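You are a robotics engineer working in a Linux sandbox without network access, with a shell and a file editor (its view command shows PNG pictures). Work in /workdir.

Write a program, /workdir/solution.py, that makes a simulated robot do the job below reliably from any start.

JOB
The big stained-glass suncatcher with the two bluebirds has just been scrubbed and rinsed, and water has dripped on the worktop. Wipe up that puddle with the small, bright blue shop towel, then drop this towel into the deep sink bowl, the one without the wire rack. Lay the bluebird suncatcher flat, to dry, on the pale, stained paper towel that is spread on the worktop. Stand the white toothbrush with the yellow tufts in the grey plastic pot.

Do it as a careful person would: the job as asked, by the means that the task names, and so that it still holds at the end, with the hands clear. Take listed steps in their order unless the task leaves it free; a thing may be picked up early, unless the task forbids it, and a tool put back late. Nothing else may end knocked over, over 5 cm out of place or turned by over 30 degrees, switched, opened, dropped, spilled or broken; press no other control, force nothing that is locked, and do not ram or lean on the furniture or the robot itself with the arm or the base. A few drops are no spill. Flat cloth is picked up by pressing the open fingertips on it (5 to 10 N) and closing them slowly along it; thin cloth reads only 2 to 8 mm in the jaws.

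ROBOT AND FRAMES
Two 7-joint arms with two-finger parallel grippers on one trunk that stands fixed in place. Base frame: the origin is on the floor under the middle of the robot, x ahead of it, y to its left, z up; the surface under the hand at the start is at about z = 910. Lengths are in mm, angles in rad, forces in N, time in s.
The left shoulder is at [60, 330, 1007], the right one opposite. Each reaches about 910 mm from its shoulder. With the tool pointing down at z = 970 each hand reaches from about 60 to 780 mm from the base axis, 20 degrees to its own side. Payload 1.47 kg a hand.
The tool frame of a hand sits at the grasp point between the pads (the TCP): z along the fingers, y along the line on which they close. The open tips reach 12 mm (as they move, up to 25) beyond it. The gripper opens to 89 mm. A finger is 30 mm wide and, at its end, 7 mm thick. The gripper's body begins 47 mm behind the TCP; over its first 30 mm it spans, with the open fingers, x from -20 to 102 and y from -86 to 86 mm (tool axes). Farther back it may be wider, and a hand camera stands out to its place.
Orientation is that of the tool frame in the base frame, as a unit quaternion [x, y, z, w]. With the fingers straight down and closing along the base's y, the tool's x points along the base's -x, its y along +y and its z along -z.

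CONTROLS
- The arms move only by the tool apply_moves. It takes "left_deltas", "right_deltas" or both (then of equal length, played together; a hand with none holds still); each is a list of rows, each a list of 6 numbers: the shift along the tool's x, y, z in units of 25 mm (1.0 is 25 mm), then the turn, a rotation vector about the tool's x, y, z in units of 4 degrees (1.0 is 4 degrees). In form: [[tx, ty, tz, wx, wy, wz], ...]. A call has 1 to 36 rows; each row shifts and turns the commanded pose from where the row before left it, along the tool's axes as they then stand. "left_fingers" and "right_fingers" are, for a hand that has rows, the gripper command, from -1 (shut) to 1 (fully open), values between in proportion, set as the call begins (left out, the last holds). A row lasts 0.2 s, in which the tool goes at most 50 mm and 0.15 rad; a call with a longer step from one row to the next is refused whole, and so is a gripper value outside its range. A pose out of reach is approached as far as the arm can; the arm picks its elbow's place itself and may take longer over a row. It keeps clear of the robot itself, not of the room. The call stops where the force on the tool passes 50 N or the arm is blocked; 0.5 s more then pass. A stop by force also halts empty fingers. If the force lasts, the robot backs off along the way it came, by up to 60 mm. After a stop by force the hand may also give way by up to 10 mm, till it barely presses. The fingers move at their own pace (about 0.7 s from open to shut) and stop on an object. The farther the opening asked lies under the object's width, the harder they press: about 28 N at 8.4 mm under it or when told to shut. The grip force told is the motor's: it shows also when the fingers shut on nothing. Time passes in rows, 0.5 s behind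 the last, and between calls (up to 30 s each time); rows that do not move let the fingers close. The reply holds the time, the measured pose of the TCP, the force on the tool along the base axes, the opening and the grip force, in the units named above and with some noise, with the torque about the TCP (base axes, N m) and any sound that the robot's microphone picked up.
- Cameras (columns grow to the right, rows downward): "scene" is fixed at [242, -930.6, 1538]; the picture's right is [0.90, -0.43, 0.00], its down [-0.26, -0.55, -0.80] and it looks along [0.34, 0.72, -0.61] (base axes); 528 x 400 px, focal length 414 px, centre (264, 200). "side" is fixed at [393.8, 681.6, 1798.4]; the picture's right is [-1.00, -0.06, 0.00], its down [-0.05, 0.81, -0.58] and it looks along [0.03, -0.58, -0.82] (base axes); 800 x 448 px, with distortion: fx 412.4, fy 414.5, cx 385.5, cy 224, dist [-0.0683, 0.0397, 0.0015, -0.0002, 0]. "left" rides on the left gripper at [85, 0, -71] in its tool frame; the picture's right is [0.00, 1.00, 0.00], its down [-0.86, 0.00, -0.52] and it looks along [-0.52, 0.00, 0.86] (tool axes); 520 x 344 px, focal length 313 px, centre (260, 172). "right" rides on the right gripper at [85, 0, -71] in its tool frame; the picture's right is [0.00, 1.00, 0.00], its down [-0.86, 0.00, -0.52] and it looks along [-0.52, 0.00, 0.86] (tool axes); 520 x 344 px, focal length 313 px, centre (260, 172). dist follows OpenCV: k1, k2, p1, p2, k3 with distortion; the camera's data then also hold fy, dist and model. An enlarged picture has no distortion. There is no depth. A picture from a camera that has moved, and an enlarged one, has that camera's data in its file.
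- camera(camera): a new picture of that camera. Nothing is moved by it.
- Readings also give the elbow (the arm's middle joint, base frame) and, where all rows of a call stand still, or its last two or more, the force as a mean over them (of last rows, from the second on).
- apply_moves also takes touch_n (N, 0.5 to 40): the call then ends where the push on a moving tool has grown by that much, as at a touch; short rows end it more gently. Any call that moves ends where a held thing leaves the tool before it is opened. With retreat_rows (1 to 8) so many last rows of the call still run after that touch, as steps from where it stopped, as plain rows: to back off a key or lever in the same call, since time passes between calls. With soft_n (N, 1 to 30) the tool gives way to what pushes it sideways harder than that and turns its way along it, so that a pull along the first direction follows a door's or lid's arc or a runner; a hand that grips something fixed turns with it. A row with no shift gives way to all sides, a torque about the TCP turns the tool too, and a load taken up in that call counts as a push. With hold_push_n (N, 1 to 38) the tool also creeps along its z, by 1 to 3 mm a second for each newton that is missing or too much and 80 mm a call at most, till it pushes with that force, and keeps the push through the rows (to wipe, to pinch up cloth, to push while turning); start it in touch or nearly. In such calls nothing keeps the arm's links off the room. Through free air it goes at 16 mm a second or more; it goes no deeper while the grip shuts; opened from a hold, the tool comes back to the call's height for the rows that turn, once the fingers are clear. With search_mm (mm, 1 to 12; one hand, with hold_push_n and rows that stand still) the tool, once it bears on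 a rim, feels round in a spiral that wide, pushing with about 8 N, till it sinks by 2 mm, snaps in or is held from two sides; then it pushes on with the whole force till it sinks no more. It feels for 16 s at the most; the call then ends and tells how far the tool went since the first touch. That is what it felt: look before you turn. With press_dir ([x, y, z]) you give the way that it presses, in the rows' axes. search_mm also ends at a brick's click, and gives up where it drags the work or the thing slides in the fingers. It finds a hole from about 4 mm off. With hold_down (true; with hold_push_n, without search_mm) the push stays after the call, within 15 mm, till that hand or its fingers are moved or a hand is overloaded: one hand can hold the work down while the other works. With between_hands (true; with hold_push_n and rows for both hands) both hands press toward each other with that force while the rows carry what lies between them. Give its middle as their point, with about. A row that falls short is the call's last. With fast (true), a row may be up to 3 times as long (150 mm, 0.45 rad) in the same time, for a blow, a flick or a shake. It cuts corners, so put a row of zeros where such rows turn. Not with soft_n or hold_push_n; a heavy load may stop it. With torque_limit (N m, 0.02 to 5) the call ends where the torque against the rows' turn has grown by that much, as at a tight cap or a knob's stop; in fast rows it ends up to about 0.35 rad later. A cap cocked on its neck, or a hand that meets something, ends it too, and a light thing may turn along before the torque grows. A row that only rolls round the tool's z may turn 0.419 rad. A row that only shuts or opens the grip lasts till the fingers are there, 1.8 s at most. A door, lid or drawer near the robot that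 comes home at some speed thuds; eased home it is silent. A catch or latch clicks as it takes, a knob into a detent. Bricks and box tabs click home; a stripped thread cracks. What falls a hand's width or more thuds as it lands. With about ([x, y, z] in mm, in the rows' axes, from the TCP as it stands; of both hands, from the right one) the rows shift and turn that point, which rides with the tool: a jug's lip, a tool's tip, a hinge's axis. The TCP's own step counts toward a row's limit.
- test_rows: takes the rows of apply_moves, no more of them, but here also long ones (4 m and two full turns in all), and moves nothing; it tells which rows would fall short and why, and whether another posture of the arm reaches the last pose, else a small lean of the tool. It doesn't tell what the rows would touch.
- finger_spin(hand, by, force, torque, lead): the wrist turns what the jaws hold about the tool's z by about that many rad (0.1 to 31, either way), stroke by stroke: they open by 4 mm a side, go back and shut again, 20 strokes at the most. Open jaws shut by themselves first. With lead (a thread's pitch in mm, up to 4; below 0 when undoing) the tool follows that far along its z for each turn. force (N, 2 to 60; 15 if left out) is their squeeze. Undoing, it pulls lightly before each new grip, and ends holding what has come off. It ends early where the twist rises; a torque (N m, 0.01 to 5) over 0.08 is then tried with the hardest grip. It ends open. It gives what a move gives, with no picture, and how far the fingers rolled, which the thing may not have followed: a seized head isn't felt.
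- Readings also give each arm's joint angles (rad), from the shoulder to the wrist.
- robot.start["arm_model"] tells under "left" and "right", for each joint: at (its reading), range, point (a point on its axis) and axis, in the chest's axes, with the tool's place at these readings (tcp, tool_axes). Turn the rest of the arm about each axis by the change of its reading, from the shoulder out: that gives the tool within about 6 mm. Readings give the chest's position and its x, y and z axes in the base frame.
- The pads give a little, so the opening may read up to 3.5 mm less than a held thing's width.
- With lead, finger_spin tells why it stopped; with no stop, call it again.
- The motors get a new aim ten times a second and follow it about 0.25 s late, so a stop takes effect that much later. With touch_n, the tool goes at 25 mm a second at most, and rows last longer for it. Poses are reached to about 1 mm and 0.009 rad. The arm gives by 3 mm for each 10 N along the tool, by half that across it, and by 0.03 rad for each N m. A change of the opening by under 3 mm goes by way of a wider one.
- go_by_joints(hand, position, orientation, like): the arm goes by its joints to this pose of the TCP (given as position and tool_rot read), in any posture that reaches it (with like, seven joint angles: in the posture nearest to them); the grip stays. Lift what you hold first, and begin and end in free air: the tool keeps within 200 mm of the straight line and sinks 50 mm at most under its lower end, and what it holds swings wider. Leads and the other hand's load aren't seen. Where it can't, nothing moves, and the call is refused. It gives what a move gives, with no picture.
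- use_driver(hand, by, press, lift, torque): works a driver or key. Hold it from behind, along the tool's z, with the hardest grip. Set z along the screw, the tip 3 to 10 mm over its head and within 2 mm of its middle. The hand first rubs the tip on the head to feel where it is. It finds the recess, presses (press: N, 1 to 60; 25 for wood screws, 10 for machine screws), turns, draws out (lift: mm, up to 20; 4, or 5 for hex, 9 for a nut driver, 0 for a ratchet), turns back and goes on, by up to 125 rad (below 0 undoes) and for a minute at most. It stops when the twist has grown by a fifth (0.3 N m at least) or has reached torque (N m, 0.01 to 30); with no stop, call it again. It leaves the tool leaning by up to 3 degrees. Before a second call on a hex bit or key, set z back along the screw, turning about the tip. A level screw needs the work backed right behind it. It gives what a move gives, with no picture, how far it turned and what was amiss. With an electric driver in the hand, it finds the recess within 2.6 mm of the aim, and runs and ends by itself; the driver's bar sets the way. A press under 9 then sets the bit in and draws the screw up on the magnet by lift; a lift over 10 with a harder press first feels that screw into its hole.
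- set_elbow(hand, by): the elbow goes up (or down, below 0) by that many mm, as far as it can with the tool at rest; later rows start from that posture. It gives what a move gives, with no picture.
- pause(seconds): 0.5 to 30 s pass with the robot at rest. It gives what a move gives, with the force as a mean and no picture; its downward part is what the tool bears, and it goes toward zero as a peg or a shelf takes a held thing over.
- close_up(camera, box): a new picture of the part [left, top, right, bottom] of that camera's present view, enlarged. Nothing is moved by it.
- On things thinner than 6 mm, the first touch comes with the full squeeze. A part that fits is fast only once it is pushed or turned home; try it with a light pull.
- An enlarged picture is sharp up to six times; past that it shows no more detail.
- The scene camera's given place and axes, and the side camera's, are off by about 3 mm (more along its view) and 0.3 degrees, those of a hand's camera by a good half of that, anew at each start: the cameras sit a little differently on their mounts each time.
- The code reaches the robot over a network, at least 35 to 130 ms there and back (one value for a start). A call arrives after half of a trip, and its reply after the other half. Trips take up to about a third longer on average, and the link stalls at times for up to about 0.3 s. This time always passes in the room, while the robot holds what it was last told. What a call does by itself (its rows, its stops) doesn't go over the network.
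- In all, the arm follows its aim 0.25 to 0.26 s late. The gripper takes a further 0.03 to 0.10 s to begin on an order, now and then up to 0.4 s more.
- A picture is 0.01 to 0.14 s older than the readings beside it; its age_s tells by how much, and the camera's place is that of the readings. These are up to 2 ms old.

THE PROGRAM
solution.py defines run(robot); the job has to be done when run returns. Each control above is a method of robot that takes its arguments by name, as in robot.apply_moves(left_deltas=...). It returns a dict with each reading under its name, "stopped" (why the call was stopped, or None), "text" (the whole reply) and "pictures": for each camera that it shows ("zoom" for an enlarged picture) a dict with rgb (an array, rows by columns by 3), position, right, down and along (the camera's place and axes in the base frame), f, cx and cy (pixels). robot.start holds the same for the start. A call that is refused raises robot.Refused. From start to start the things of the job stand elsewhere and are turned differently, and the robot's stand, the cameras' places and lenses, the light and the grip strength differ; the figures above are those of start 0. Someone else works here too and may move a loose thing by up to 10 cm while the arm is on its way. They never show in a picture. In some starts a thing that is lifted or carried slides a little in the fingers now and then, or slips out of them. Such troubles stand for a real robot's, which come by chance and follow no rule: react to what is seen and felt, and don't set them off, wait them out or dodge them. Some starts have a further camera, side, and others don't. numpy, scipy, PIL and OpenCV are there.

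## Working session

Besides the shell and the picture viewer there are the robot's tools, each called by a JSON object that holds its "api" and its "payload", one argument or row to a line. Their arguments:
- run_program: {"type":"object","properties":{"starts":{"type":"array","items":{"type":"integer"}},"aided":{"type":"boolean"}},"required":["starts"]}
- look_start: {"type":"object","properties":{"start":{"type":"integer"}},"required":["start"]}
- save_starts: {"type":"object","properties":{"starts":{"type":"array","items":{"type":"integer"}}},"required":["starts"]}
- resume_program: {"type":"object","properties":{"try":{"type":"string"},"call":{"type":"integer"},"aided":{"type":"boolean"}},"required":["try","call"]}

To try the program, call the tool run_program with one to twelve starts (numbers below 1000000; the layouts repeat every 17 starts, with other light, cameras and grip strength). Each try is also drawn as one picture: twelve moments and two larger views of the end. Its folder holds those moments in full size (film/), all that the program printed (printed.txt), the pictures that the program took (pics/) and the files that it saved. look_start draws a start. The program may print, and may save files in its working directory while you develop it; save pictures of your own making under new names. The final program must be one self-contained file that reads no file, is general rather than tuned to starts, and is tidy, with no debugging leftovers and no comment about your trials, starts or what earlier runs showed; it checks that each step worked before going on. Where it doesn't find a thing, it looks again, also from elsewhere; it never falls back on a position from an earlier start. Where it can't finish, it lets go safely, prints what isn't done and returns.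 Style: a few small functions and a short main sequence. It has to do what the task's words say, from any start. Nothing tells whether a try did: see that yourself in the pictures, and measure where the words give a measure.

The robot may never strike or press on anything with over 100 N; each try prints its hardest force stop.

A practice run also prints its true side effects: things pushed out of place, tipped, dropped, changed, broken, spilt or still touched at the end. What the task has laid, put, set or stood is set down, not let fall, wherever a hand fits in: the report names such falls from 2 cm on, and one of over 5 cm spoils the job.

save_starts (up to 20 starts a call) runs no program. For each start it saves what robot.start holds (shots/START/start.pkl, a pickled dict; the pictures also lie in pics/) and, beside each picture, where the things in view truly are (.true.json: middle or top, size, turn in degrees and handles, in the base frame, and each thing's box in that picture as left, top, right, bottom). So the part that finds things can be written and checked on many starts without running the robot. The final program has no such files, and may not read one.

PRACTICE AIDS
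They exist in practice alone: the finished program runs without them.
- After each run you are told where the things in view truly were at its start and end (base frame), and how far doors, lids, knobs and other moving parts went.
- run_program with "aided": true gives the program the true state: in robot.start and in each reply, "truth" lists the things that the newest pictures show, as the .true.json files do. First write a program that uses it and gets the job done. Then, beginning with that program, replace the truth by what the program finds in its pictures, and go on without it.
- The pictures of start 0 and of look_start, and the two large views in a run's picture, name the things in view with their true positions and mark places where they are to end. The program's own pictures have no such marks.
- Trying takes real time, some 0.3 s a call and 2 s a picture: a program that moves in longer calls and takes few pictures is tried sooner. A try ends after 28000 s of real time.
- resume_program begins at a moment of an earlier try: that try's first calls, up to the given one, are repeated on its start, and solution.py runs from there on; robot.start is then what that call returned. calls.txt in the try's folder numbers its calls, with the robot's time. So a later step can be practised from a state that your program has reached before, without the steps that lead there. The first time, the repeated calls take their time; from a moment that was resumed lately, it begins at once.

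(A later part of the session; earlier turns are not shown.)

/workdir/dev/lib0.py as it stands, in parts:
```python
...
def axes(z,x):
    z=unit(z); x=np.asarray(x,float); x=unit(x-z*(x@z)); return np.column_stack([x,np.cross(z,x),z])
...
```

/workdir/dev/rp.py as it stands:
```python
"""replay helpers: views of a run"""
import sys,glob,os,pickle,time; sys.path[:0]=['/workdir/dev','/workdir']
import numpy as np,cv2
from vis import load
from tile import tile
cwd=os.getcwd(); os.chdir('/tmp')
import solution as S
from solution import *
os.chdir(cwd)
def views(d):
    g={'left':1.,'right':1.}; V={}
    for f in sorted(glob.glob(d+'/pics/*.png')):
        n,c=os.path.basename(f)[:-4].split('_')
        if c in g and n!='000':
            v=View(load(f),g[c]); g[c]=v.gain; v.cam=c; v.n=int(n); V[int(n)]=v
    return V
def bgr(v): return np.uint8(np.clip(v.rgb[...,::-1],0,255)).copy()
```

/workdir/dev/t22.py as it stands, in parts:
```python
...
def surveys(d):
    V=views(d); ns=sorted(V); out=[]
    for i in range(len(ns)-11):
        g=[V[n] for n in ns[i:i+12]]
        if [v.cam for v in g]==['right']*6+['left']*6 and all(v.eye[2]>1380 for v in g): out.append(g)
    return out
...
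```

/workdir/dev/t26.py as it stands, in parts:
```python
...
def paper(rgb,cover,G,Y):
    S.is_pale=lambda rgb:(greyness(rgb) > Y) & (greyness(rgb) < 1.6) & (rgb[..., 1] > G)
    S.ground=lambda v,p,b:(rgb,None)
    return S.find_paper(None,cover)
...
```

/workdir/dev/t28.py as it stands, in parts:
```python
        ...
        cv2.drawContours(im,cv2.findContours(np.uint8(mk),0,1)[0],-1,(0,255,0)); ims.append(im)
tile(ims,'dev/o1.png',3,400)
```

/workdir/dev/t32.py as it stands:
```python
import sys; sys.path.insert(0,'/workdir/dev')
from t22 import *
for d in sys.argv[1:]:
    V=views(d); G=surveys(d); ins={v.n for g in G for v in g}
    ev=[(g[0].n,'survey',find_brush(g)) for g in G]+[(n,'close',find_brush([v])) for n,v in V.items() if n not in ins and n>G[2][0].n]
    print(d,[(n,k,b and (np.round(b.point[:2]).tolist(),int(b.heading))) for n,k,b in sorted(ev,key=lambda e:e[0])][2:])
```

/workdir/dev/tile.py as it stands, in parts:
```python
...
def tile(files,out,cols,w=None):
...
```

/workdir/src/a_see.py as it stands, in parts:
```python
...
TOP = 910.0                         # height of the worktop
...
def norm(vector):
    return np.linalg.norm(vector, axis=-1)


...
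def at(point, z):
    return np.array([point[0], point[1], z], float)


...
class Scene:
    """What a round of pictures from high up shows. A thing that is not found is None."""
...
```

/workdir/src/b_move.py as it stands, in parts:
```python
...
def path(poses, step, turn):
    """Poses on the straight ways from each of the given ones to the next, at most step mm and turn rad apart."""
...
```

{"api": "run_program", "payload": {
  "starts": [312,313,314,315,316,317,318,319,320,321,322,323]
}}

```text
start 312: the program ran to its end; ended at 424 s after 272 calls; force stops 0; side effects: none; picture: runs/023_start312/film.png
truly, at the start (base frame, mm): shop towel middle [861.0, -14.0, 919.0], its own corners [[791.0, 64.0, 916.0], [796.0, -98.0, 922.0], [934.0, -77.0, 937.0], [931.0, 60.0, 925.0]], 82% lying open; deep sink bowl top [525.0, -360.0, 692.0], turned -90.0 degrees; bluebird suncatcher middle [663.0, -232.0, 923.0], turned -88.0 degrees; stained paper towel middle [635.0, 95.0, 911.0], its own corners [[493.0, 205.0, 910.0], [499.0, -22.0, 911.0], [777.0, -15.0, 912.0], [771.0, 212.0, 911.0]], 100% lying open; yellow tufted toothbrush middle [346.0, 190.0, 916.0], turned -91.0 degrees; brush pot top [493.0, 253.0, 914.0], turned -179.0 degrees; brush pot middle [493.0, 253.0, 960.0], turned -179.0 degrees; towel unit drawer middle [464.0, 80.0, 788.0], slid to 0.0 (shut 0.0, open 475.0); mixer tap spout middle [702.0, -425.0, 1188.0], turned to 0.0 degrees (shut 0.0, open 60.0)
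truly, at the end (base frame, mm): shop towel middle [393.0, -328.0, 705.0], its own corners [[423.0, -273.0, 720.0], [342.0, -306.0, 731.0], [434.0, -354.0, 693.0], [401.0, -323.0, 693.0]], 26% lying open; deep sink bowl top [525.0, -360.0, 692.0], turned -90.0 degrees; bluebird suncatcher middle [640.0, 85.0, 913.0], turned -148.0 degrees; stained paper towel middle [635.0, 95.0, 910.0], its own corners [[493.0, 205.0, 910.0], [498.0, -22.0, 910.0], [777.0, -15.0, 912.0], [772.0, 212.0, 911.0]], 100% lying open; yellow tufted toothbrush middle [510.0, 245.0, 982.0], turned 69.0 degrees; brush pot top [493.0, 253.0, 914.0], turned -179.0 degrees; mixer tap spout middle [702.0, -425.0, 1188.0], turned to 0.0 degrees (shut 0.0, open 60.0); brush pot middle [493.0, 253.0, 960.0], turned -179.0 degrees; heart suncatcher middle [543.0, 520.0, 912.0], turned -82.0 degrees; leaf suncatcher middle [569.0, 634.0, 912.0], turned -96.0 degrees
truly, parts that move: towel unit drawer slides from 0 (shut) to 475 (open) mm: 0 at the start, 0 to 0 on the way, 0 at the end; mixer tap spout turns from 0 (shut) to 60 (open) degrees: 0 at the start, 0 to 0 on the way, 0 at the end; tap lever turns from 0 (shut) to 40 (open) degrees: 0 at the start, 0 to 0 on the way, 0 at the end; supply unit drawer slides from 0 (shut) to 475 (open) mm: 0 at the start, 0 to 0 on the way, 0 at the end; left sink unit door turns from 0 (shut) to 108 (open) degrees: 0 at the start, 0 to 0 on the way, 0 at the end
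stand_brush: the fingers shut to 0.2 mm
Done: wipe up the puddle
Done: drop the towel into the sink
Done: lay the suncatcher on the paper towel
Done: stand the toothbrush in the pot

start 313: the program ran to its end; ended at 446 s after 274 calls; force stops 0; side effects: none; picture: runs/023_start313/film.png
truly, at the start (base frame, mm): shop towel middle [861.0, -14.0, 919.0], its own corners [[791.0, 64.0, 916.0], [796.0, -98.0, 922.0], [934.0, -77.0, 937.0], [931.0, 60.0, 925.0]], 82% lying open; deep sink bowl top [525.0, -360.0, 692.0], turned -90.0 degrees; bluebird suncatcher middle [663.0, -232.0, 923.0], turned -88.0 degrees; stained paper towel middle [635.0, 95.0, 911.0], its own corners [[493.0, 205.0, 910.0], [499.0, -22.0, 911.0], [777.0, -15.0, 912.0], [771.0, 212.0, 911.0]], 100% lying open; yellow tufted toothbrush middle [346.0, 190.0, 916.0], turned -91.0 degrees; brush pot top [253.0, 407.0, 914.0], turned -87.0 degrees; brush pot middle [253.0, 407.0, 960.0], turned -87.0 degrees; towel unit drawer middle [464.0, 80.0, 788.0], slid to 0.0 (shut 0.0, open 475.0); mixer tap spout middle [702.0, -425.0, 1188.0], turned to 0.0 degrees (shut 0.0, open 60.0)
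truly, at the end (base frame, mm): shop towel middle [441.0, -323.0, 711.0], its own corners [[412.0, -259.0, 698.0], [483.0, -308.0, 715.0], [428.0, -340.0, 693.0], [420.0, -318.0, 697.0]], 20% lying open; deep sink bowl top [525.0, -360.0, 692.0], turned -90.0 degrees; bluebird suncatcher middle [635.0, 104.0, 913.0], turned 1.0 degrees; stained paper towel middle [635.0, 95.0, 910.0], its own corners [[492.0, 205.0, 910.0], [498.0, -22.0, 910.0], [777.0, -16.0, 910.0], [771.0, 212.0, 910.0]], 100% lying open; yellow tufted toothbrush middle [271.0, 402.0, 982.0], turned 82.0 degrees; brush pot top [253.0, 407.0, 914.0], turned -87.0 degrees; brush pot middle [253.0, 407.0, 960.0], turned -87.0 degrees; mixer tap spout middle [702.0, -425.0, 1188.0], turned to 0.0 degrees (shut 0.0, open 60.0); heart suncatcher middle [543.0, 520.0, 912.0], turned -82.0 degrees; leaf suncatcher middle [569.0, 634.0, 912.0], turned -96.0 degrees
truly, parts that move: towel unit drawer slides from 0 (shut) to 475 (open) mm: 0 at the start, 0 to 0 on the way, 0 at the end; mixer tap spout turns from 0 (shut) to 60 (open) degrees: 0 at the start, 0 to 0 on the way, 0 at the end; tap lever turns from 0 (shut) to 40 (open) degrees: 0 at the start, 0 to 0 on the way, 0 at the end; supply unit drawer slides from 0 (shut) to 475 (open) mm: 0 at the start, 0 to 0 on the way, 0 at the end
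stand_brush: the fingers shut to 0.1 mm
Done: wipe up the puddle
Done: drop the towel into the sink
Done: lay the suncatcher on the paper towel
Done: stand the toothbrush in the pot

start 314: the program ran to its end; ended at 368 s after 225 calls; force stops 0; side effects: none; picture: runs/023_start314/film.png
truly, at the start (base frame, mm): shop towel middle [861.0, -64.0, 919.0], its own corners [[791.0, 14.0, 916.0], [796.0, -148.0, 922.0], [934.0, -127.0, 937.0], [931.0, 10.0, 925.0]], 82% lying open; deep sink bowl top [525.0, -410.0, 692.0], turned -90.0 degrees; bluebird suncatcher middle [663.0, -282.0, 923.0], turned -88.0 degrees; stained paper towel middle [635.0, 45.0, 911.0], its own corners [[493.0, 155.0, 910.0], [499.0, -72.0, 911.0], [777.0, -65.0, 912.0], [771.0, 162.0, 911.0]], 100% lying open; yellow tufted toothbrush middle [346.0, 140.0, 916.0], turned -91.0 degrees; brush pot top [403.0, 348.0, 914.0], turned -150.0 degrees; brush pot middle [403.0, 348.0, 960.0], turned -150.0 degrees
truly, at the end (base frame, mm): shop towel middle [387.0, -406.0, 702.0], its own corners [[348.0, -353.0, 694.0], [342.0, -469.0, 713.0], [407.0, -445.0, 699.0], [409.0, -377.0, 693.0]], 31% lying open; deep sink bowl top [525.0, -410.0, 692.0], turned -90.0 degrees; bluebird suncatcher middle [640.0, 52.0, 913.0], turned -14.0 degrees; stained paper towel middle [635.0, 45.0, 910.0], its own corners [[493.0, 155.0, 911.0], [499.0, -73.0, 911.0], [778.0, -65.0, 910.0], [772.0, 162.0, 911.0]], 100% lying open; yellow tufted toothbrush middle [421.0, 345.0, 982.0], turned 95.0 degrees; brush pot top [403.0, 348.0, 914.0], turned -150.0 degrees; brush pot middle [403.0, 348.0, 960.0], turned -150.0 degrees; mixer tap spout middle [702.0, -475.0,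 1188.0], turned to 0.0 degrees (shut 0.0, open 60.0); heart suncatcher middle [543.0, 470.0, 912.0], turned -82.0 degrees; leaf suncatcher middle [569.0, 584.0, 912.0], turned -96.0 degrees
truly, parts that move: mixer tap spout turns from 0 (shut) to 60 (open) degrees: 0 at the start, 0 to 0 on the way, 0 at the end; tap lever turns from 0 (shut) to 40 (open) degrees: 0 at the start, 0 to 0 on the way, 0 at the end; towel unit drawer slides from 0 (shut) to 475 (open) mm: 0 at the start, 0 to 0 on the way, 0 at the end; supply unit drawer slides from 0 (shut) to 475 (open) mm: 0 at the start, 0 to 0 on the way, 0 at the end
Done: wipe up the puddle
Done: drop the towel into the sink
Done: lay the suncatcher on the paper towel
Done: stand the toothbrush in the pot

start 315: the program ran to its end; ended at 412 s after 267 calls; force stops 0; side effects: none; picture: runs/023_start315/film.png
truly, at the start (base frame, mm): shop towel middle [861.0, -114.0, 919.0], its own corners [[791.0, -36.0, 916.0], [796.0, -198.0, 922.0], [934.0, -177.0, 937.0], [931.0, -40.0, 925.0]], 82% lying open; deep sink bowl top [525.0, -460.0, 692.0], turned -90.0 degrees; bluebird suncatcher middle [663.0, -332.0, 923.0], turned -88.0 degrees; stained paper towel middle [635.0, -5.0, 911.0], its own corners [[493.0, 105.0, 910.0], [499.0, -122.0, 911.0], [777.0, -115.0, 912.0], [771.0, 112.0, 911.0]], 100% lying open; yellow tufted toothbrush middle [346.0, 90.0, 916.0], turned -91.0 degrees; brush pot top [732.0, 288.0, 914.0], turned -49.0 degrees; towel unit drawer middle [464.0, -20.0, 788.0], slid to 0.0 (shut 0.0, open 475.0); heart suncatcher middle [543.0, 420.0, 912.0], turned -82.0 degrees; brush pot middle [732.0, 288.0, 960.0], turned -49.0 degrees; supply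 unit drawer middle [464.0, 380.0, 788.0], slid to 0.0 (shut 0.0, open 475.0)
truly, at the end (base frame, mm): shop towel middle [403.0, -437.0, 703.0], its own corners [[392.0, -404.0, 707.0], [346.0, -500.0, 713.0], [463.0, -471.0, 709.0], [436.0, -416.0, 693.0]], 35% lying open; deep sink bowl top [525.0, -460.0, 692.0], turned -90.0 degrees; bluebird suncatcher middle [640.0, 6.0, 913.0], turned -15.0 degrees; stained paper towel middle [636.0, -5.0, 910.0], its own corners [[493.0, 105.0, 910.0], [500.0, -123.0, 911.0], [778.0, -114.0, 910.0], [771.0, 114.0, 911.0]], 100% lying open; yellow tufted toothbrush middle [750.0, 282.0, 982.0], turned 83.0 degrees; brush pot top [732.0, 288.0, 914.0], turned -49.0 degrees; mixer tap spout middle [702.0, -525.0, 1188.0], turned to 0.0 degrees (shut 0.0, open 60.0); heart suncatcher middle [543.0, 420.0, 912.0], turned -82.0 degrees; leaf suncatcher middle [569.0, 534.0, 912.0], turned -96.0 degrees
truly, parts that move: towel unit drawer slides from 0 (shut) to 475 (open) mm: 0 at the start, 0 to 0 on the way, 0 at the end; supply unit drawer slides from 0 (shut) to 475 (open) mm: 0 at the start, 0 to 0 on the way, 0 at the end; mixer tap spout turns from 0 (shut) to 60 (open) degrees: 0 at the start, 0 to 0 on the way, 0 at the end; tap lever turns from 0 (shut) to 40 (open) degrees: 0 at the start, 0 to 0 on the way, 0 at the end
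lay_suncatcher: the thing slipped out of the fingers
Done: wipe up the puddle
Done: drop the towel into the sink
Done: lay the suncatcher on the paper towel
Done: stand the toothbrush in the pot

start 316: the program ran to its end; ended at 361 s after 225 calls; force stops 0; side effects: none; picture: runs/023_start316/film.png
truly, at the start (base frame, mm): shop towel middle [861.0, -114.0, 919.0], its own corners [[791.0, -36.0, 916.0], [796.0, -198.0, 922.0], [934.0, -177.0, 937.0], [931.0, -40.0, 925.0]], 82% lying open; deep sink bowl top [525.0, -460.0, 692.0], turned -90.0 degrees; bluebird suncatcher middle [663.0, -332.0, 923.0], turned -88.0 degrees; stained paper towel middle [635.0, -5.0, 911.0], its own corners [[493.0, 105.0, 910.0], [499.0, -122.0, 911.0], [777.0, -115.0, 912.0], [771.0, 112.0, 911.0]], 100% lying open; yellow tufted toothbrush middle [346.0, 90.0, 916.0], turned -91.0 degrees; brush pot top [734.0, 301.0, 914.0], turned 0.0 degrees; towel unit drawer middle [464.0, -20.0, 788.0], slid to 0.0 (shut 0.0, open 475.0); heart suncatcher middle [543.0, 420.0, 912.0], turned -82.0 degrees
truly, at the end (base frame, mm): shop towel middle [368.0, -421.0, 707.0], its own corners [[320.0, -393.0, 715.0], [317.0, -460.0, 747.0], [388.0, -492.0, 693.0], [384.0, -407.0, 693.0]], 34% lying open; deep sink bowl top [525.0, -460.0, 692.0], turned -90.0 degrees; bluebird suncatcher middle [641.0, 3.0, 913.0], turned -14.0 degrees; stained paper towel middle [635.0, -6.0, 910.0], its own corners [[492.0, 104.0, 910.0], [499.0, -123.0, 911.0], [777.0, -116.0, 910.0], [771.0, 112.0, 911.0]], 100% lying open; yellow tufted toothbrush middle [752.0, 294.0, 982.0], turned 58.0 degrees; brush pot top [734.0, 301.0, 914.0], turned 0.0 degrees;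 mixer tap spout middle [702.0, -525.0, 1188.0], turned to 0.0 degrees (shut 0.0, open 60.0); heart suncatcher middle [543.0, 420.0, 912.0], turned -82.0 degrees; leaf suncatcher middle [569.0, 534.0, 912.0], turned -96.0 degrees
truly, parts that move: towel unit drawer slides from 0 (shut) to 475 (open) mm: 0 at the start, 0 to 0 on the way, 0 at the end; mixer tap spout turns from 0 (shut) to 60 (open) degrees: 0 at the start, 0 to 0 on the way, 0 at the end; tap lever turns from 0 (shut) to 40 (open) degrees: 0 at the start, 0 to 0 on the way, 0 at the end; supply unit drawer slides from 0 (shut) to 475 (open) mm: 0 at the start, 0 to 0 on the way, 0 at the end
Done: wipe up the puddle
Done: drop the towel into the sink
Done: lay the suncatcher on the paper towel
Done: stand the toothbrush in the pot

start 317: the program ran to its end; ended at 361 s after 222 calls; force stops 0; side effects: none; picture: runs/023_start317/film.png
truly, at the start (base frame, mm): shop towel middle [911.0, -64.0, 919.0], its own corners [[841.0, 14.0, 916.0], [846.0, -148.0, 922.0], [984.0, -127.0, 937.0], [981.0, 10.0, 925.0]], 82% lying open; deep sink bowl top [575.0, -410.0, 692.0], turned -90.0 degrees; bluebird suncatcher middle [713.0, -282.0, 923.0], turned -88.0 degrees; stained paper towel middle [685.0, 45.0, 911.0], its own corners [[543.0, 155.0, 910.0], [549.0, -72.0, 911.0], [827.0, -65.0, 912.0], [821.0, 162.0, 911.0]], 100% lying open; yellow tufted toothbrush middle [396.0, 140.0, 916.0], turned -91.0 degrees; brush pot top [681.0, 262.0, 914.0], turned -109.0 degrees; brush pot middle [681.0, 262.0, 960.0], turned -109.0 degrees; towel unit drawer middle [514.0, 30.0, 788.0], slid to 0.0 (shut 0.0, open 475.0)
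truly, at the end (base frame, mm): shop towel middle [406.0, -390.0, 711.0], its own corners [[400.0, -372.0, 700.0], [367.0, -428.0, 738.0], [383.0, -436.0, 698.0], [403.0, -394.0, 693.0]], 23% lying open; deep sink bowl top [575.0, -410.0, 692.0], turned -90.0 degrees; bluebird suncatcher middle [689.0, 53.0, 913.0], turned -14.0 degrees; stained paper towel middle [685.0, 44.0, 910.0], its own corners [[542.0, 154.0, 910.0], [548.0, -73.0, 911.0], [827.0, -66.0, 911.0], [821.0, 162.0, 911.0]], 100% lying open; yellow tufted toothbrush middle [698.0, 254.0, 982.0], turned 84.0 degrees; mixer tap spout middle [752.0, -475.0, 1188.0], turned to 0.0 degrees (shut 0.0, open 60.0); heart suncatcher middle [593.0, 470.0, 912.0], turned -82.0 degrees; leaf suncatcher middle [619.0, 584.0, 912.0], turned -96.0 degrees
truly, parts that move: towel unit drawer slides from 0 (shut) to 475 (open) mm: 0 at the start, 0 to 0 on the way, 0 at the end; mixer tap spout turns from 0 (shut) to 60 (open) degrees: 0 at the start, 0 to 0 on the way, 0 at the end; tap lever turns from 0 (shut) to 40 (open) degrees: 0 at the start, 0 to 0 on the way, 0 at the end; left sink unit door turns from 0 (shut) to 108 (open) degrees: 0 at the start, 0 to 0 on the way, 0 at the end
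Done: wipe up the puddle
Done: drop the towel into the sink
Done: lay the suncatcher on the paper towel
Done: stand the toothbrush in the pot

start 318: the program ran to its end; ended at 370 s after 225 calls; force stops 0; side effects: none; picture: runs/023_start318/film.png
truly, at the start (base frame, mm): shop towel middle [861.0, -64.0, 919.0], its own corners [[791.0, 14.0, 916.0], [796.0, -148.0, 922.0], [934.0, -127.0, 937.0], [931.0, 10.0, 925.0]], 82% lying open; deep sink bowl top [525.0, -410.0, 692.0], turned -90.0 degrees; bluebird suncatcher middle [663.0, -282.0, 923.0], turned -88.0 degrees; stained paper towel middle [635.0, 45.0, 911.0], its own corners [[493.0, 155.0, 910.0], [499.0, -72.0, 911.0], [777.0, -65.0, 912.0], [771.0, 162.0, 911.0]], 100% lying open; yellow tufted toothbrush middle [346.0, 140.0, 916.0], turned -91.0 degrees; brush pot top [657.0, 264.0, 914.0], turned -76.0 degrees; brush pot middle [657.0, 264.0, 960.0], turned -76.0 degrees; towel unit drawer middle [464.0, 30.0, 788.0], slid to 0.0 (shut 0.0, open 475.0)
truly, at the end (base frame, mm): shop towel middle [367.0, -389.0, 709.0], its own corners [[346.0, -320.0, 702.0], [333.0, -435.0, 752.0], [364.0, -415.0, 702.0], [402.0, -374.0, 696.0]], 29% lying open; deep sink bowl top [525.0, -410.0, 692.0], turned -90.0 degrees; bluebird suncatcher middle [640.0, 53.0, 913.0], turned -14.0 degrees; stained paper towel middle [635.0, 45.0, 910.0], its own corners [[494.0, 155.0, 910.0], [499.0, -72.0, 911.0], [777.0, -66.0, 910.0], [772.0, 161.0, 911.0]], 100% lying open; yellow tufted toothbrush middle [675.0, 256.0, 982.0], turned 76.0 degrees; mixer tap spout middle [702.0, -475.0, 1188.0], turned to 0.0 degrees (shut 0.0, open 60.0); heart suncatcher middle [543.0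, 470.0, 912.0], turned -82.0 degrees; leaf suncatcher middle [569.0, 584.0, 912.0], turned -96.0 degrees
truly, parts that move: towel unit drawer slides from 0 (shut) to 475 (open) mm: 0 at the start, 0 to 0 on the way, 0 at the end; mixer tap spout turns from 0 (shut) to 60 (open) degrees: 0 at the start, 0 to 0 on the way, 0 at the end; tap lever turns from 0 (shut) to 40 (open) degrees: 0 at the start, 0 to 0 on the way, 0 at the end; left sink unit door turns from 0 (shut) to 108 (open) degrees: 0 at the start, 0 to 0 on the way, 0 at the end
Done: wipe up the puddle
Done: drop the towel into the sink
Done: lay the suncatcher on the paper towel
Done: stand the toothbrush in the pot

start 319: the program ran to its end; ended at 362 s after 226 calls; force stops 0; side effects: none; picture: runs/023_start319/film.png
truly, at the start (base frame, mm): shop towel middle [861.0, -114.0, 919.0], its own corners [[791.0, -36.0, 916.0], [796.0, -198.0, 922.0], [934.0, -177.0, 937.0], [931.0, -40.0, 925.0]], 82% lying open; deep sink bowl top [525.0, -460.0, 692.0], turned -90.0 degrees; bluebird suncatcher middle [663.0, -332.0, 923.0], turned -88.0 degrees; stained paper towel middle [635.0, -5.0, 911.0], its own corners [[493.0, 105.0, 910.0], [499.0, -122.0, 911.0], [777.0, -115.0, 912.0], [771.0, 112.0, 911.0]], 100% lying open; yellow tufted toothbrush middle [346.0, 90.0, 916.0], turned -91.0 degrees; brush pot top [570.0, 171.0, 914.0], turned 59.0 degrees; brush pot middle [570.0, 171.0, 960.0], turned 59.0 degrees; towel unit drawer middle [464.0, -20.0, 788.0], slid to 0.0 (shut 0.0, open 475.0); heart suncatcher middle [543.0, 420.0, 912.0], turned -82.0 degrees; supply unit drawer middle [464.0, 380.0, 788.0], slid to 0.0 (shut 0.0, open 475.0)
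truly, at the end (base frame, mm): shop towel middle [392.0, -421.0, 703.0], its own corners [[340.0, -417.0, 698.0], [342.0, -487.0, 713.0], [416.0, -444.0, 713.0], [431.0, -401.0, 693.0]], 36% lying open; deep sink bowl top [525.0, -460.0, 692.0], turned -90.0 degrees; bluebird suncatcher middle [625.0, 5.0, 913.0], turned 2.0 degrees; stained paper towel middle [635.0, -5.0, 910.0], its own corners [[492.0, 106.0, 911.0], [499.0, -122.0, 910.0], [777.0, -115.0, 910.0], [771.0, 113.0, 910.0]], 100% lying open; yellow tufted toothbrush middle [588.0, 165.0, 982.0], turned 70.0 degrees; brush pot top [570.0, 171.0, 914.0], turned 59.0 degrees; mixer tap spout middle [702.0, -525.0, 1188.0], turned to 0.0 degrees (shut 0.0, open 60.0); heart suncatcher middle [543.0, 420.0, 912.0], turned -82.0 degrees; leaf suncatcher middle [569.0, 534.0, 912.0], turned -96.0 degrees
truly, parts that move: towel unit drawer slides from 0 (shut) to 475 (open) mm: 0 at the start, 0 to 0 on the way, 0 at the end; supply unit drawer slides from 0 (shut) to 475 (open) mm: 0 at the start, 0 to 0 on the way, 0 at the end; mixer tap spout turns from 0 (shut) to 60 (open) degrees: 0 at the start, 0 to 0 on the way, 0 at the end; tap lever turns from 0 (shut) to 40 (open) degrees: 0 at the start, 0 to 0 on the way, 0 at the end; left sink unit door turns from 0 (shut) to 108 (open) degrees: 0 at the start, 0 to 0 on the way, 0 at the end
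Done: wipe up the puddle
Done: drop the towel into the sink
Done: lay the suncatcher on the paper towel
Done: stand the toothbrush in the pot

start 320: the program ran to its end; ended at 427 s after 272 calls; force stops 0; side effects: none; picture: runs/023_start320/film.png
truly, at the start (base frame, mm): shop towel middle [911.0, 86.0, 919.0], its own corners [[841.0, 164.0, 916.0], [846.0, 2.0, 922.0], [984.0, 23.0, 937.0], [981.0, 160.0, 925.0]], 82% lying open; deep sink bowl top [575.0, -260.0, 692.0], turned -90.0 degrees; bluebird suncatcher middle [713.0, -132.0, 923.0], turned -88.0 degrees; stained paper towel middle [685.0, 195.0, 911.0], its own corners [[543.0, 305.0, 910.0], [549.0, 78.0, 911.0], [827.0, 85.0, 912.0], [821.0, 312.0, 911.0]], 100% lying open; yellow tufted toothbrush middle [396.0, 290.0, 916.0], turned -91.0 degrees; brush pot top [496.0, 418.0, 914.0], turned 100.0 degrees; brush pot middle [496.0, 418.0, 960.0], turned 100.0 degrees
truly, at the end (base frame, mm): shop towel middle [425.0, -248.0, 705.0], its own corners [[446.0, -184.0, 696.0], [369.0, -229.0, 736.0], [463.0, -303.0, 696.0], [427.0, -241.0, 693.0]], 28% lying open; deep sink bowl top [575.0, -260.0, 692.0], turned -90.0 degrees; bluebird suncatcher middle [690.0, 203.0, 913.0], turned -14.0 degrees; stained paper towel middle [685.0, 194.0, 910.0], its own corners [[542.0, 304.0, 910.0], [549.0, 77.0, 911.0], [827.0, 84.0, 910.0], [821.0, 312.0, 911.0]], 100% lying open; yellow tufted toothbrush middle [515.0, 415.0, 982.0], turned 75.0 degrees; brush pot top [496.0, 418.0, 914.0], turned 100.0 degrees; brush pot middle [496.0, 418.0, 960.0], turned 100.0 degrees; bottle cap middle [536.0, -658.0, 939.0], turned -152.0 degrees; mixer tap spout middle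 [752.0, -325.0, 1188.0], turned to 0.0 degrees (shut 0.0, open 60.0); heart suncatcher middle [593.0, 620.0, 912.0], turned -82.0 degrees
truly, parts that move: mixer tap spout turns from 0 (shut) to 60 (open) degrees: 0 at the start, 0 to 0 on the way, 0 at the end; towel unit drawer slides from 0 (shut) to 475 (open) mm: 0 at the start, 0 to 0 on the way, 0 at the end; supply unit drawer slides from 0 (shut) to 475 (open) mm: 0 at the start, 0 to 0 on the way, 0 at the end; tap lever turns from 0 (shut) to 40 (open) degrees: 0 at the start, 0 to 0 on the way, 0 at the end; left sink unit door turns from 0 (shut) to 108 (open) degrees: 0 at the start, 0 to 0 on the way, 0 at the end
stand_brush: the fingers shut to 0.2 mm
Done: wipe up the puddle
Done: drop the towel into the sink
Done: lay the suncatcher on the paper towel
Done: stand the toothbrush in the pot

start 321: the program ran to its end; ended at 427 s after 273 calls; force stops 0; side effects: none; picture: runs/023_start321/film.png
truly, at the start (base frame, mm): shop towel middle [861.0, 36.0, 919.0], its own corners [[791.0, 114.0, 916.0], [796.0, -48.0, 922.0], [934.0, -26.0, 937.0], [931.0, 110.0, 925.0]], 82% lying open; deep sink bowl top [525.0, -310.0, 692.0], turned -90.0 degrees; bluebird suncatcher middle [663.0, -182.0, 923.0], turned -88.0 degrees; stained paper towel middle [635.0, 145.0, 911.0], its own corners [[493.0, 255.0, 910.0], [499.0, 28.0, 911.0], [777.0, 35.0, 912.0], [771.0, 262.0, 911.0]], 100% lying open; yellow tufted toothbrush middle [346.0, 240.0, 916.0], turned -91.0 degrees; brush pot top [342.0, 411.0, 914.0], turned -39.0 degrees; brush pot middle [342.0, 411.0, 960.0], turned -39.0 degrees; mixer tap spout middle [702.0, -375.0, 1188.0], turned to 0.0 degrees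 (shut 0.0, open 60.0); towel unit drawer middle [464.0, 130.0, 788.0], slid to 0.0 (shut 0.0, open 475.0)
truly, at the end (base frame, mm): shop towel middle [386.0, -259.0, 712.0], its own corners [[422.0, -209.0, 693.0], [361.0, -200.0, 723.0], [414.0, -305.0, 718.0], [390.0, -270.0, 693.0]], 21% lying open; deep sink bowl top [525.0, -310.0, 692.0], turned -90.0 degrees; bluebird suncatcher middle [645.0, 158.0, 913.0], turned -14.0 degrees; stained paper towel middle [638.0, 145.0, 910.0], its own corners [[494.0, 253.0, 910.0], [503.0, 26.0, 911.0], [782.0, 37.0, 910.0], [773.0, 264.0, 911.0]], 100% lying open; yellow tufted toothbrush middle [361.0, 415.0, 982.0], turned 103.0 degrees; brush pot top [342.0, 411.0, 914.0], turned -39.0 degrees; brush pot middle [342.0, 411.0, 960.0], turned -39.0 degrees; mixer tap spout middle [702.0, -375.0, 1188.0], turned to 0.0 degrees (shut 0.0, open 60.0); heart suncatcher middle [543.0, 570.0, 912.0], turned -82.0 degrees; bottle cap middle [486.0, -708.0, 939.0], turned -152.0 degrees
truly, parts that move: mixer tap spout turns from 0 (shut) to 60 (open) degrees: 0 at the start, 0 to 0 on the way, 0 at the end; towel unit drawer slides from 0 (shut) to 475 (open) mm: 0 at the start, 0 to 0 on the way, 0 at the end; tap lever turns from 0 (shut) to 40 (open) degrees: 0 at the start, 0 to 0 on the way, 0 at the end; supply unit drawer slides from 0 (shut) to 475 (open) mm: 0 at the start, 0 to 0 on the way, 0 at the end; left sink unit door turns from 0 (shut) to 108 (open) degrees: 0 at the start, 0 to 0 on the way, 0 at the end
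stand_brush: the fingers shut to 0.0 mm
Done: wipe up the puddle
Done: drop the towel into the sink
Done: lay the suncatcher on the paper towel
Done: stand the toothbrush in the pot

start 322: the program ran to its end; ended at 443 s after 276 calls; force stops 0; side effects: none; picture: runs/023_start322/film.png
truly, at the start (base frame, mm): shop towel middle [911.0, -314.0, 919.0], its own corners [[841.0, -236.0, 916.0], [846.0, -398.0, 922.0], [984.0, -376.0, 937.0], [981.0, -240.0, 925.0]], 82% lying open; deep sink bowl top [575.0, -659.0, 692.0], turned -90.0 degrees; bluebird suncatcher middle [713.0, -532.0, 923.0], turned -88.0 degrees; stained paper towel middle [685.0, -205.0, 911.0], its own corners [[543.0, -95.0, 910.0], [549.0, -322.0, 911.0], [827.0, -315.0, 912.0], [821.0, -88.0, 911.0]], 100% lying open; yellow tufted toothbrush middle [396.0, -110.0, 916.0], turned -91.0 degrees; brush pot top [461.0, 125.0, 914.0], turned 64.0 degrees; brush pot middle [461.0, 125.0, 960.0], turned 64.0 degrees; towel unit drawer middle [514.0, -220.0, 788.0], slid to 0.0 (shut 0.0, open 475.0); heart suncatcher middle [593.0, 220.0, 912.0], turned -82.0 degrees
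truly, at the end (base frame, mm): shop towel middle [412.0, -691.0, 708.0], its own corners [[380.0, -631.0, 702.0], [386.0, -706.0, 772.0], [454.0, -755.0, 693.0], [426.0, -685.0, 695.0]], 29% lying open; deep sink bowl top [575.0, -659.0, 692.0], turned -90.0 degrees; bluebird suncatcher middle [687.0, -199.0, 913.0], turned -13.0 degrees; stained paper towel middle [685.0, -204.0, 910.0], its own corners [[543.0, -94.0, 911.0], [549.0, -321.0, 911.0], [827.0, -315.0, 911.0], [822.0, -87.0, 911.0]], 100% lying open; yellow tufted toothbrush middle [475.0, 138.0, 982.0], turned 137.0 degrees; brush pot top [461.0, 125.0, 914.0], turned 64.0 degrees; leaf suncatcher middle [619.0, 335.0, 912.0], turned -96.0 degrees
truly, parts that move: towel unit drawer slides from 0 (shut) to 475 (open) mm: 0 at the start, 0 to 0 on the way, 0 at the end; mixer tap spout turns from 0 (shut) to 60 (open) degrees: 0 at the start, 0 to 0 on the way, 0 at the end; supply unit drawer slides from 0 (shut) to 475 (open) mm: 0 at the start, 0 to 0 on the way, 0 at the end; tap lever turns from 0 (shut) to 40 (open) degrees: 0 at the start, 0 to 0 on the way, 0 at the end; left sink unit door turns from 0 (shut) to 108 (open) degrees: 0 at the start, 0 to 0 on the way, 0 at the end
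stand_brush: the fingers shut to 0.0 mm
Done: wipe up the puddle
Done: drop the towel into the sink
Done: lay the suncatcher on the paper towel
Done: stand the toothbrush in the pot

start 323: the program ran to its end; ended at 359 s after 225 calls; force stops 0; side effects: none; picture: runs/023_start323/film.png
truly, at the start (base frame, mm): shop towel middle [861.0, -64.0, 919.0], its own corners [[791.0, 14.0, 916.0], [796.0, -148.0, 922.0], [934.0, -127.0, 937.0], [931.0, 10.0, 925.0]], 82% lying open; deep sink bowl top [525.0, -410.0, 692.0], turned -90.0 degrees; bluebird suncatcher middle [663.0, -282.0, 923.0], turned -88.0 degrees; stained paper towel middle [635.0, 45.0, 911.0], its own corners [[493.0, 155.0, 910.0], [499.0, -72.0, 911.0], [777.0, -65.0, 912.0], [771.0, 162.0, 911.0]], 100% lying open; yellow tufted toothbrush middle [346.0, 140.0, 916.0], turned -91.0 degrees; brush pot top [373.0, 447.0, 914.0], turned 73.0 degrees; brush pot middle [373.0, 447.0, 960.0], turned 73.0 degrees
truly, at the end (base frame, mm): shop towel middle [370.0, -417.0, 704.0], its own corners [[331.0, -376.0, 700.0], [330.0, -485.0, 712.0], [382.0, -452.0, 693.0], [405.0, -381.0, 693.0]], 32% lying open; deep sink bowl top [525.0, -410.0, 692.0], turned -90.0 degrees; bluebird suncatcher middle [640.0, 57.0, 913.0], turned -13.0 degrees; stained paper towel middle [635.0, 46.0, 910.0], its own corners [[493.0, 156.0, 910.0], [499.0, -72.0, 911.0], [778.0, -65.0, 910.0], [772.0, 163.0, 910.0]], 100% lying open; yellow tufted toothbrush middle [391.0, 451.0, 982.0], turned 111.0 degrees; brush pot top [373.0, 447.0, 914.0], turned 74.0 degrees; brush pot middle [373.0, 447.0, 960.0], turned 74.0 degrees; mixer tap spout middle [702.0, -475.0, 1188.0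], turned to 0.0 degrees (shut 0.0, open 60.0); heart suncatcher middle [543.0, 470.0, 912.0], turned -82.0 degrees; leaf suncatcher middle [569.0, 584.0, 912.0], turned -96.0 degrees
truly, parts that move: mixer tap spout turns from 0 (shut) to 60 (open) degrees: 0 at the start, 0 to 0 on the way, 0 at the end; tap lever turns from 0 (shut) to 40 (open) degrees: 0 at the start, 0 to 0 on the way, 0 at the end; towel unit drawer slides from 0 (shut) to 475 (open) mm: 0 at the start, 0 to 0 on the way, 0 at the end; supply unit drawer slides from 0 (shut) to 475 (open) mm: 0 at the start, 0 to 0 on the way, 0 at the end; left sink unit door turns from 0 (shut) to 108 (open) degrees: 0 at the start, 0 to 0 on the way, 0 at the end
Done: wipe up the puddle
Done: drop the towel into the sink
Done: lay the suncatcher on the paper towel
Done: stand the toothbrush in the pot
```

```bash
cd /workdir && cat dev/dry.py && python3 dev/dry.py runs/023_* && python3 dev/t32.py runs/023_start312 runs/023_start313 runs/023_start320 runs/023_start321 runs/023_start322 | sed -E "s/\([0-9]+, 'close', None\), //g"; sed -n '168,186p' runs/023_start320/calls.txt
```

```text
"""before/after close views of the puddle place: dry.py RUNDIR..."""
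import sys,re; sys.path.insert(0,'/workdir/dev')
from rp import *
cols=[]
for d in sys.argv[1:]:
    V=views(d); ns=sorted(V); groups=[]; i=0
    while i<len(ns)-2:
        g=[V[n] for n in ns[i:i+3]]
        if all(1205<v.eye[2]<1225 for v in g): groups.append(g); i+=3
        else: i+=1
    v=groups[0][2]; c=v.on_level(np.array([v.middle]),TOP)[0]
    col=[]
    for g in (groups[0],groups[-1]):
        rgb,_=ground(g,grid(TOP,1,c+(15,0),(85,62)),0.8); col.append(np.uint8(np.clip(rgb[::-1,::-1,::-1]*1.25,0,255)))
    im=np.vstack(col); cv2.putText(im,d.split('start')[-1]+f' ({len(groups)})',(2,12),0,0.42,(255,255,255),1); cols.append(np.pad(im,((0,0),(0,3),(0,0))))
cv2.imwrite('/workdir/dev/o2.png',cv2.resize(np.hstack(cols),None,fx=1.15,fy=1.15))
runs/023_start312 [(176, 'survey', ([354.0, 110.0], 91)), (205, 'close', ([350.0, 110.0], 90)), (220, 'survey', ([305.0, 161.0], 85)), (254, 'close', ([305.0, 162.0], 85)), (259, 'close', ([303.0, 162.0], 84)), (285, 'survey', ([600.0, 173.0], 146))]
runs/023_start313 [(178, 'survey', ([353.0, 110.0], 90)), (207, 'close', ([352.0, 108.0], 90)), (222, 'survey', ([278.0, 131.0], 79)), (251, 'close', ([276.0, 130.0], 78)), (257, 'close', ([279.0, 129.0], 79)), (261, 'close', ([278.0, 133.0], 78)), (288, 'survey', None)]
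runs/023_start320 [(176, 'survey', ([410.0, 211.0], 94)), (205, 'close', ([409.0, 214.0], 94)), (220, 'survey', ([321.0, 220.0], 72)), (259, 'close', ([320.0, 219.0], 72)), (285, 'survey', ([606.0, 386.0], 169))]
runs/023_start321 [(177, 'survey', ([356.0, 160.0], 91)), (206, 'close', ([350.0, 163.0], 90)), (221, 'survey', ([286.0, 189.0], 77)), (249, 'close', ([289.0, 186.0], 79)), (260, 'close', ([281.0, 191.0], 77)), (286, 'survey', ([430.0, 522.0], 227))]
runs/023_start322 [(180, 'survey', ([397.0, -194.0], 90)), (209, 'close', ([403.0, -192.0], 90)), (224, 'survey', ([450.0, -134.0], 97)), (253, 'close', ([449.0, -135.0], 97)), (256, 'close', ([450.0, -137.0], 97)), (263, 'close', ([453.0, -132.0], 96)), (289, 'survey', ([543.0, 198.0], 221))]
168 292.5 s apply_moves
169 292.6 s camera
170 294.1 s apply_moves
171 296.6 s test_rows
172 300.4 s apply_moves
173 300.4 s camera
174 300.6 s test_rows
175 302.4 s apply_moves
176 304.2 s apply_moves
177 306.1 s apply_moves
178 307.1 s apply_moves
179 309.0 s apply_moves
180 310.6 s apply_moves
181 311.4 s apply_moves
182 312.3 s go_by_joints
183 314.3 s apply_moves
184 316.3 s apply_moves
185 318.5 s go_by_joints
186 319.9 s apply_moves
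```

View /workdir/dev/o2.png

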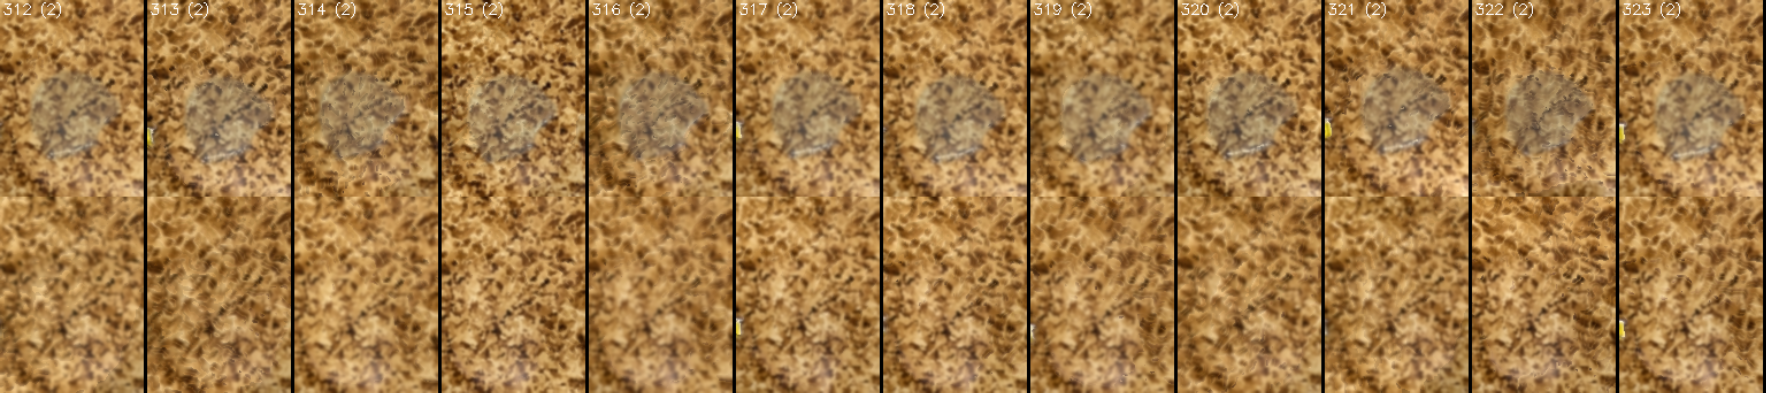

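```bash
cd /workdir && cat > solution.py <<'EOF'
def run(robot):
    print({k: robot.start.get(k) for k in ("time", "left_position", "left_width", "right_position")})
    r = robot.camera(camera="left")
    T = r.get("truth") or []
    for t in (T.values() if isinstance(T, dict) else T):
        if "toothbrush" in t.get("name", ""):
            print({k: v for k, v in t.items() if k in ("name", "centre", "tilt", "yaw")})
EOF
```

```text
(no output)
```

{"api": "resume_program", "payload": {
  "try": "023_start320",
  "call": 176,
  "aided": true
}}

```text
start 320: the program ran to its end; ended at 304 s after 1 calls; force stops 0; side effects: none; picture: runs/024_start320/film.png
truly, at the start (base frame, mm): shop towel middle [911.0, 86.0, 919.0], its own corners [[841.0, 164.0, 916.0], [846.0, 2.0, 922.0], [984.0, 23.0, 937.0], [981.0, 160.0, 925.0]], 82% lying open; deep sink bowl top [575.0, -260.0, 692.0], turned -90.0 degrees; bluebird suncatcher middle [713.0, -132.0, 923.0], turned -88.0 degrees; stained paper towel middle [685.0, 195.0, 911.0], its own corners [[543.0, 305.0, 910.0], [549.0, 78.0, 911.0], [827.0, 85.0, 912.0], [821.0, 312.0, 911.0]], 100% lying open; yellow tufted toothbrush middle [396.0, 290.0, 916.0], turned -91.0 degrees; brush pot top [496.0, 418.0, 914.0], turned 100.0 degrees; brush pot middle [496.0, 418.0, 960.0], turned 100.0 degrees
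truly, at the end (base frame, mm): shop towel middle [425.0, -248.0, 705.0], its own corners [[446.0, -184.0, 696.0], [369.0, -229.0, 736.0], [463.0, -303.0, 696.0], [427.0, -241.0, 693.0]], 28% lying open; deep sink bowl top [575.0, -260.0, 692.0], turned -90.0 degrees; bluebird suncatcher middle [690.0, 203.0, 913.0], turned -14.0 degrees; stained paper towel middle [685.0, 194.0, 910.0], its own corners [[542.0, 304.0, 910.0], [549.0, 77.0, 911.0], [827.0, 84.0, 910.0], [821.0, 312.0, 911.0]], 100% lying open; yellow tufted toothbrush middle [342.0, 297.0, 916.0], turned -109.0 degrees; brush pot top [496.0, 418.0, 914.0], turned 100.0 degrees; brush pot middle [496.0, 418.0, 960.0], turned 100.0 degrees; towel unit drawer middle [514.0, 180.0, 788.0], slid to 0.0 (shut 0.0, open 475.0); supply unit drawer middle [514.0, 580.0, 788.0], slid to 0.0 (shut 0.0, open 475.0); bottle cap middle [536.0, -658.0, 939.0], turned -152.0 degrees; heart suncatcher middle [593.0, 620.0, 912.0], turned -82.0 degrees; mixer tap spout middle [752.0, -325.0, 1188.0], turned to 0.0 degrees (shut 0.0, open 60.0)
truly, parts that move: mixer tap spout turns from 0 (shut) to 60 (open) degrees: 0 at the start, 0 to 0 on the way, 0 at the end; towel unit drawer slides from 0 (shut) to 475 (open) mm: 0 at the start, 0 to 0 on the way, 0 at the end; supply unit drawer slides from 0 (shut) to 475 (open) mm: 0 at the start, 0 to 0 on the way, 0 at the end; tap lever turns from 0 (shut) to 40 (open) degrees: 0 at the start, 0 to 0 on the way, 0 at the end; left sink unit door turns from 0 (shut) to 108 (open) degrees: 0 at the start, 0 to 0 on the way, 0 at the end
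{'time': 304.2, 'left_position': [406.4, 258.7, 958.3], 'left_width': 36.0, 'right_position': [359.5, -449.8, 1250.8]}
{'name': 'yellow tufted toothbrush', 'centre': [342.0, 297.0, 916.0], 'yaw': -109.0, 'tilt': 89}
```

```bash
cd /workdir && cp dev/final_v2.py solution.py && cmp solution.py runs/023_start320/solution.py && echo restored; ls runs | tail -2; ls runs/024*/pics
```

```text
restored
023_start323
024_start320
210_left.json
210_left.png
```

```bash
cd /workdir && cat > dev/t33.py <<'EOF'
import sys; sys.path.insert(0,'/workdir/dev')
from t22 import *
ims=[]
for d in sys.argv[1:]:
    G=surveys(d); s=Scene(G[0]); g=G[-1]
    def crop(p,half):
        def score(v):
            l=(p-v.eye)@v.axes.T; px=v.middle+v.focal*l[:2]/l[2]; return norm(px-(260,130)),px
        v=min(g,key=lambda v:score(v)[0]); px=score(v)[1]
        return cv2.resize(cv2.getRectSubPix(bgr(v),(half*2,half*2),(float(px[0]),float(px[1]))),(210,210),interpolation=cv2.INTER_CUBIC)
    im=np.vstack([crop(at(s.paper.mean(0),TOP),150),crop(s.pot,55)]); cv2.putText(im,d[-3:],(3,14),0,0.5,(255,255,255),2); ims.append(im)
tile(ims,'dev/o1.png',6)
EOF
python3 dev/t33.py runs/023_*; cmp solution.py runs/023_start323/solution.py && echo same; grep -n -i -E "open\(|print\(|note|truth|start [0-9]|trial|earlier" solution.py
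```

```text
same
857:            print(f"{action.__name__}: {trouble}")
880:    print("Done:" if job.worktop_dry() else "Not done:", "wipe up the puddle")
882:        print("Done:" if job.safely(holds) or job.see_through(do, holds) else "Not done:", name)
```

View /workdir/dev/o1.png

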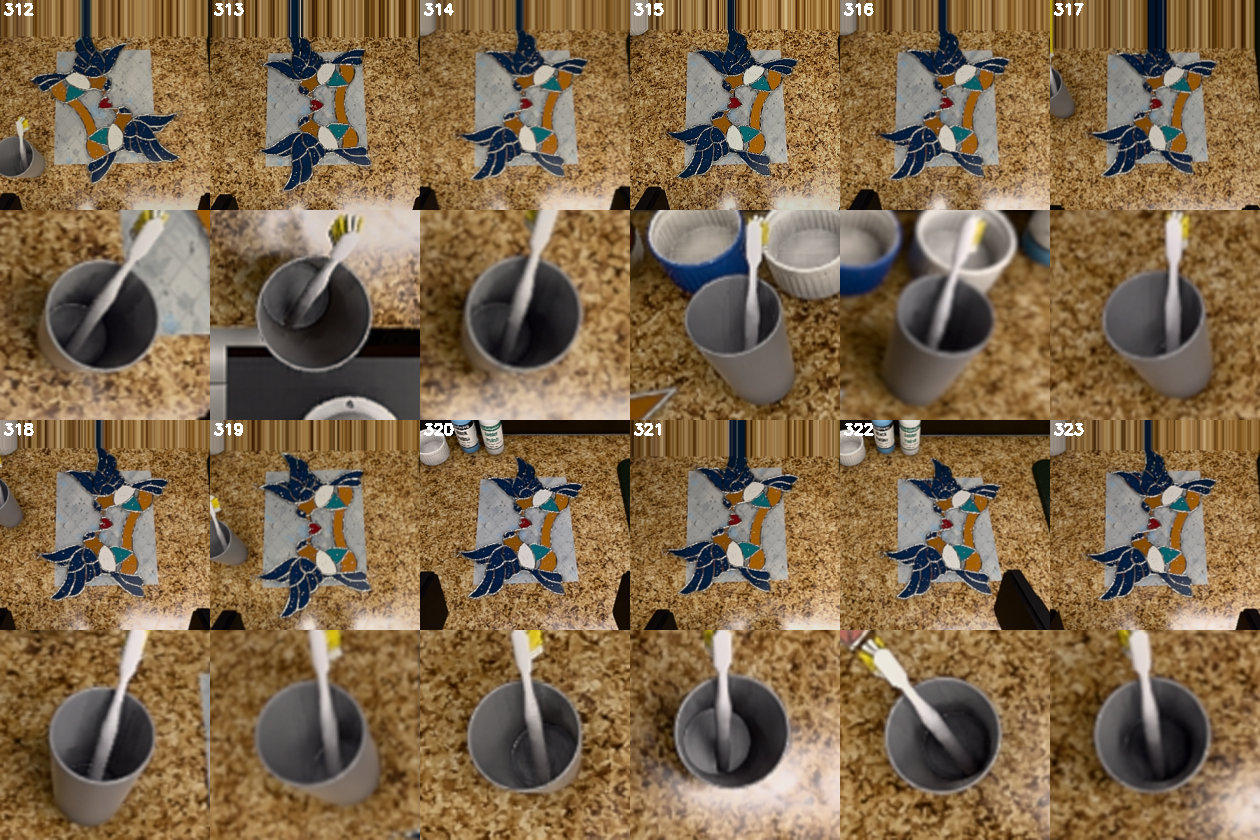

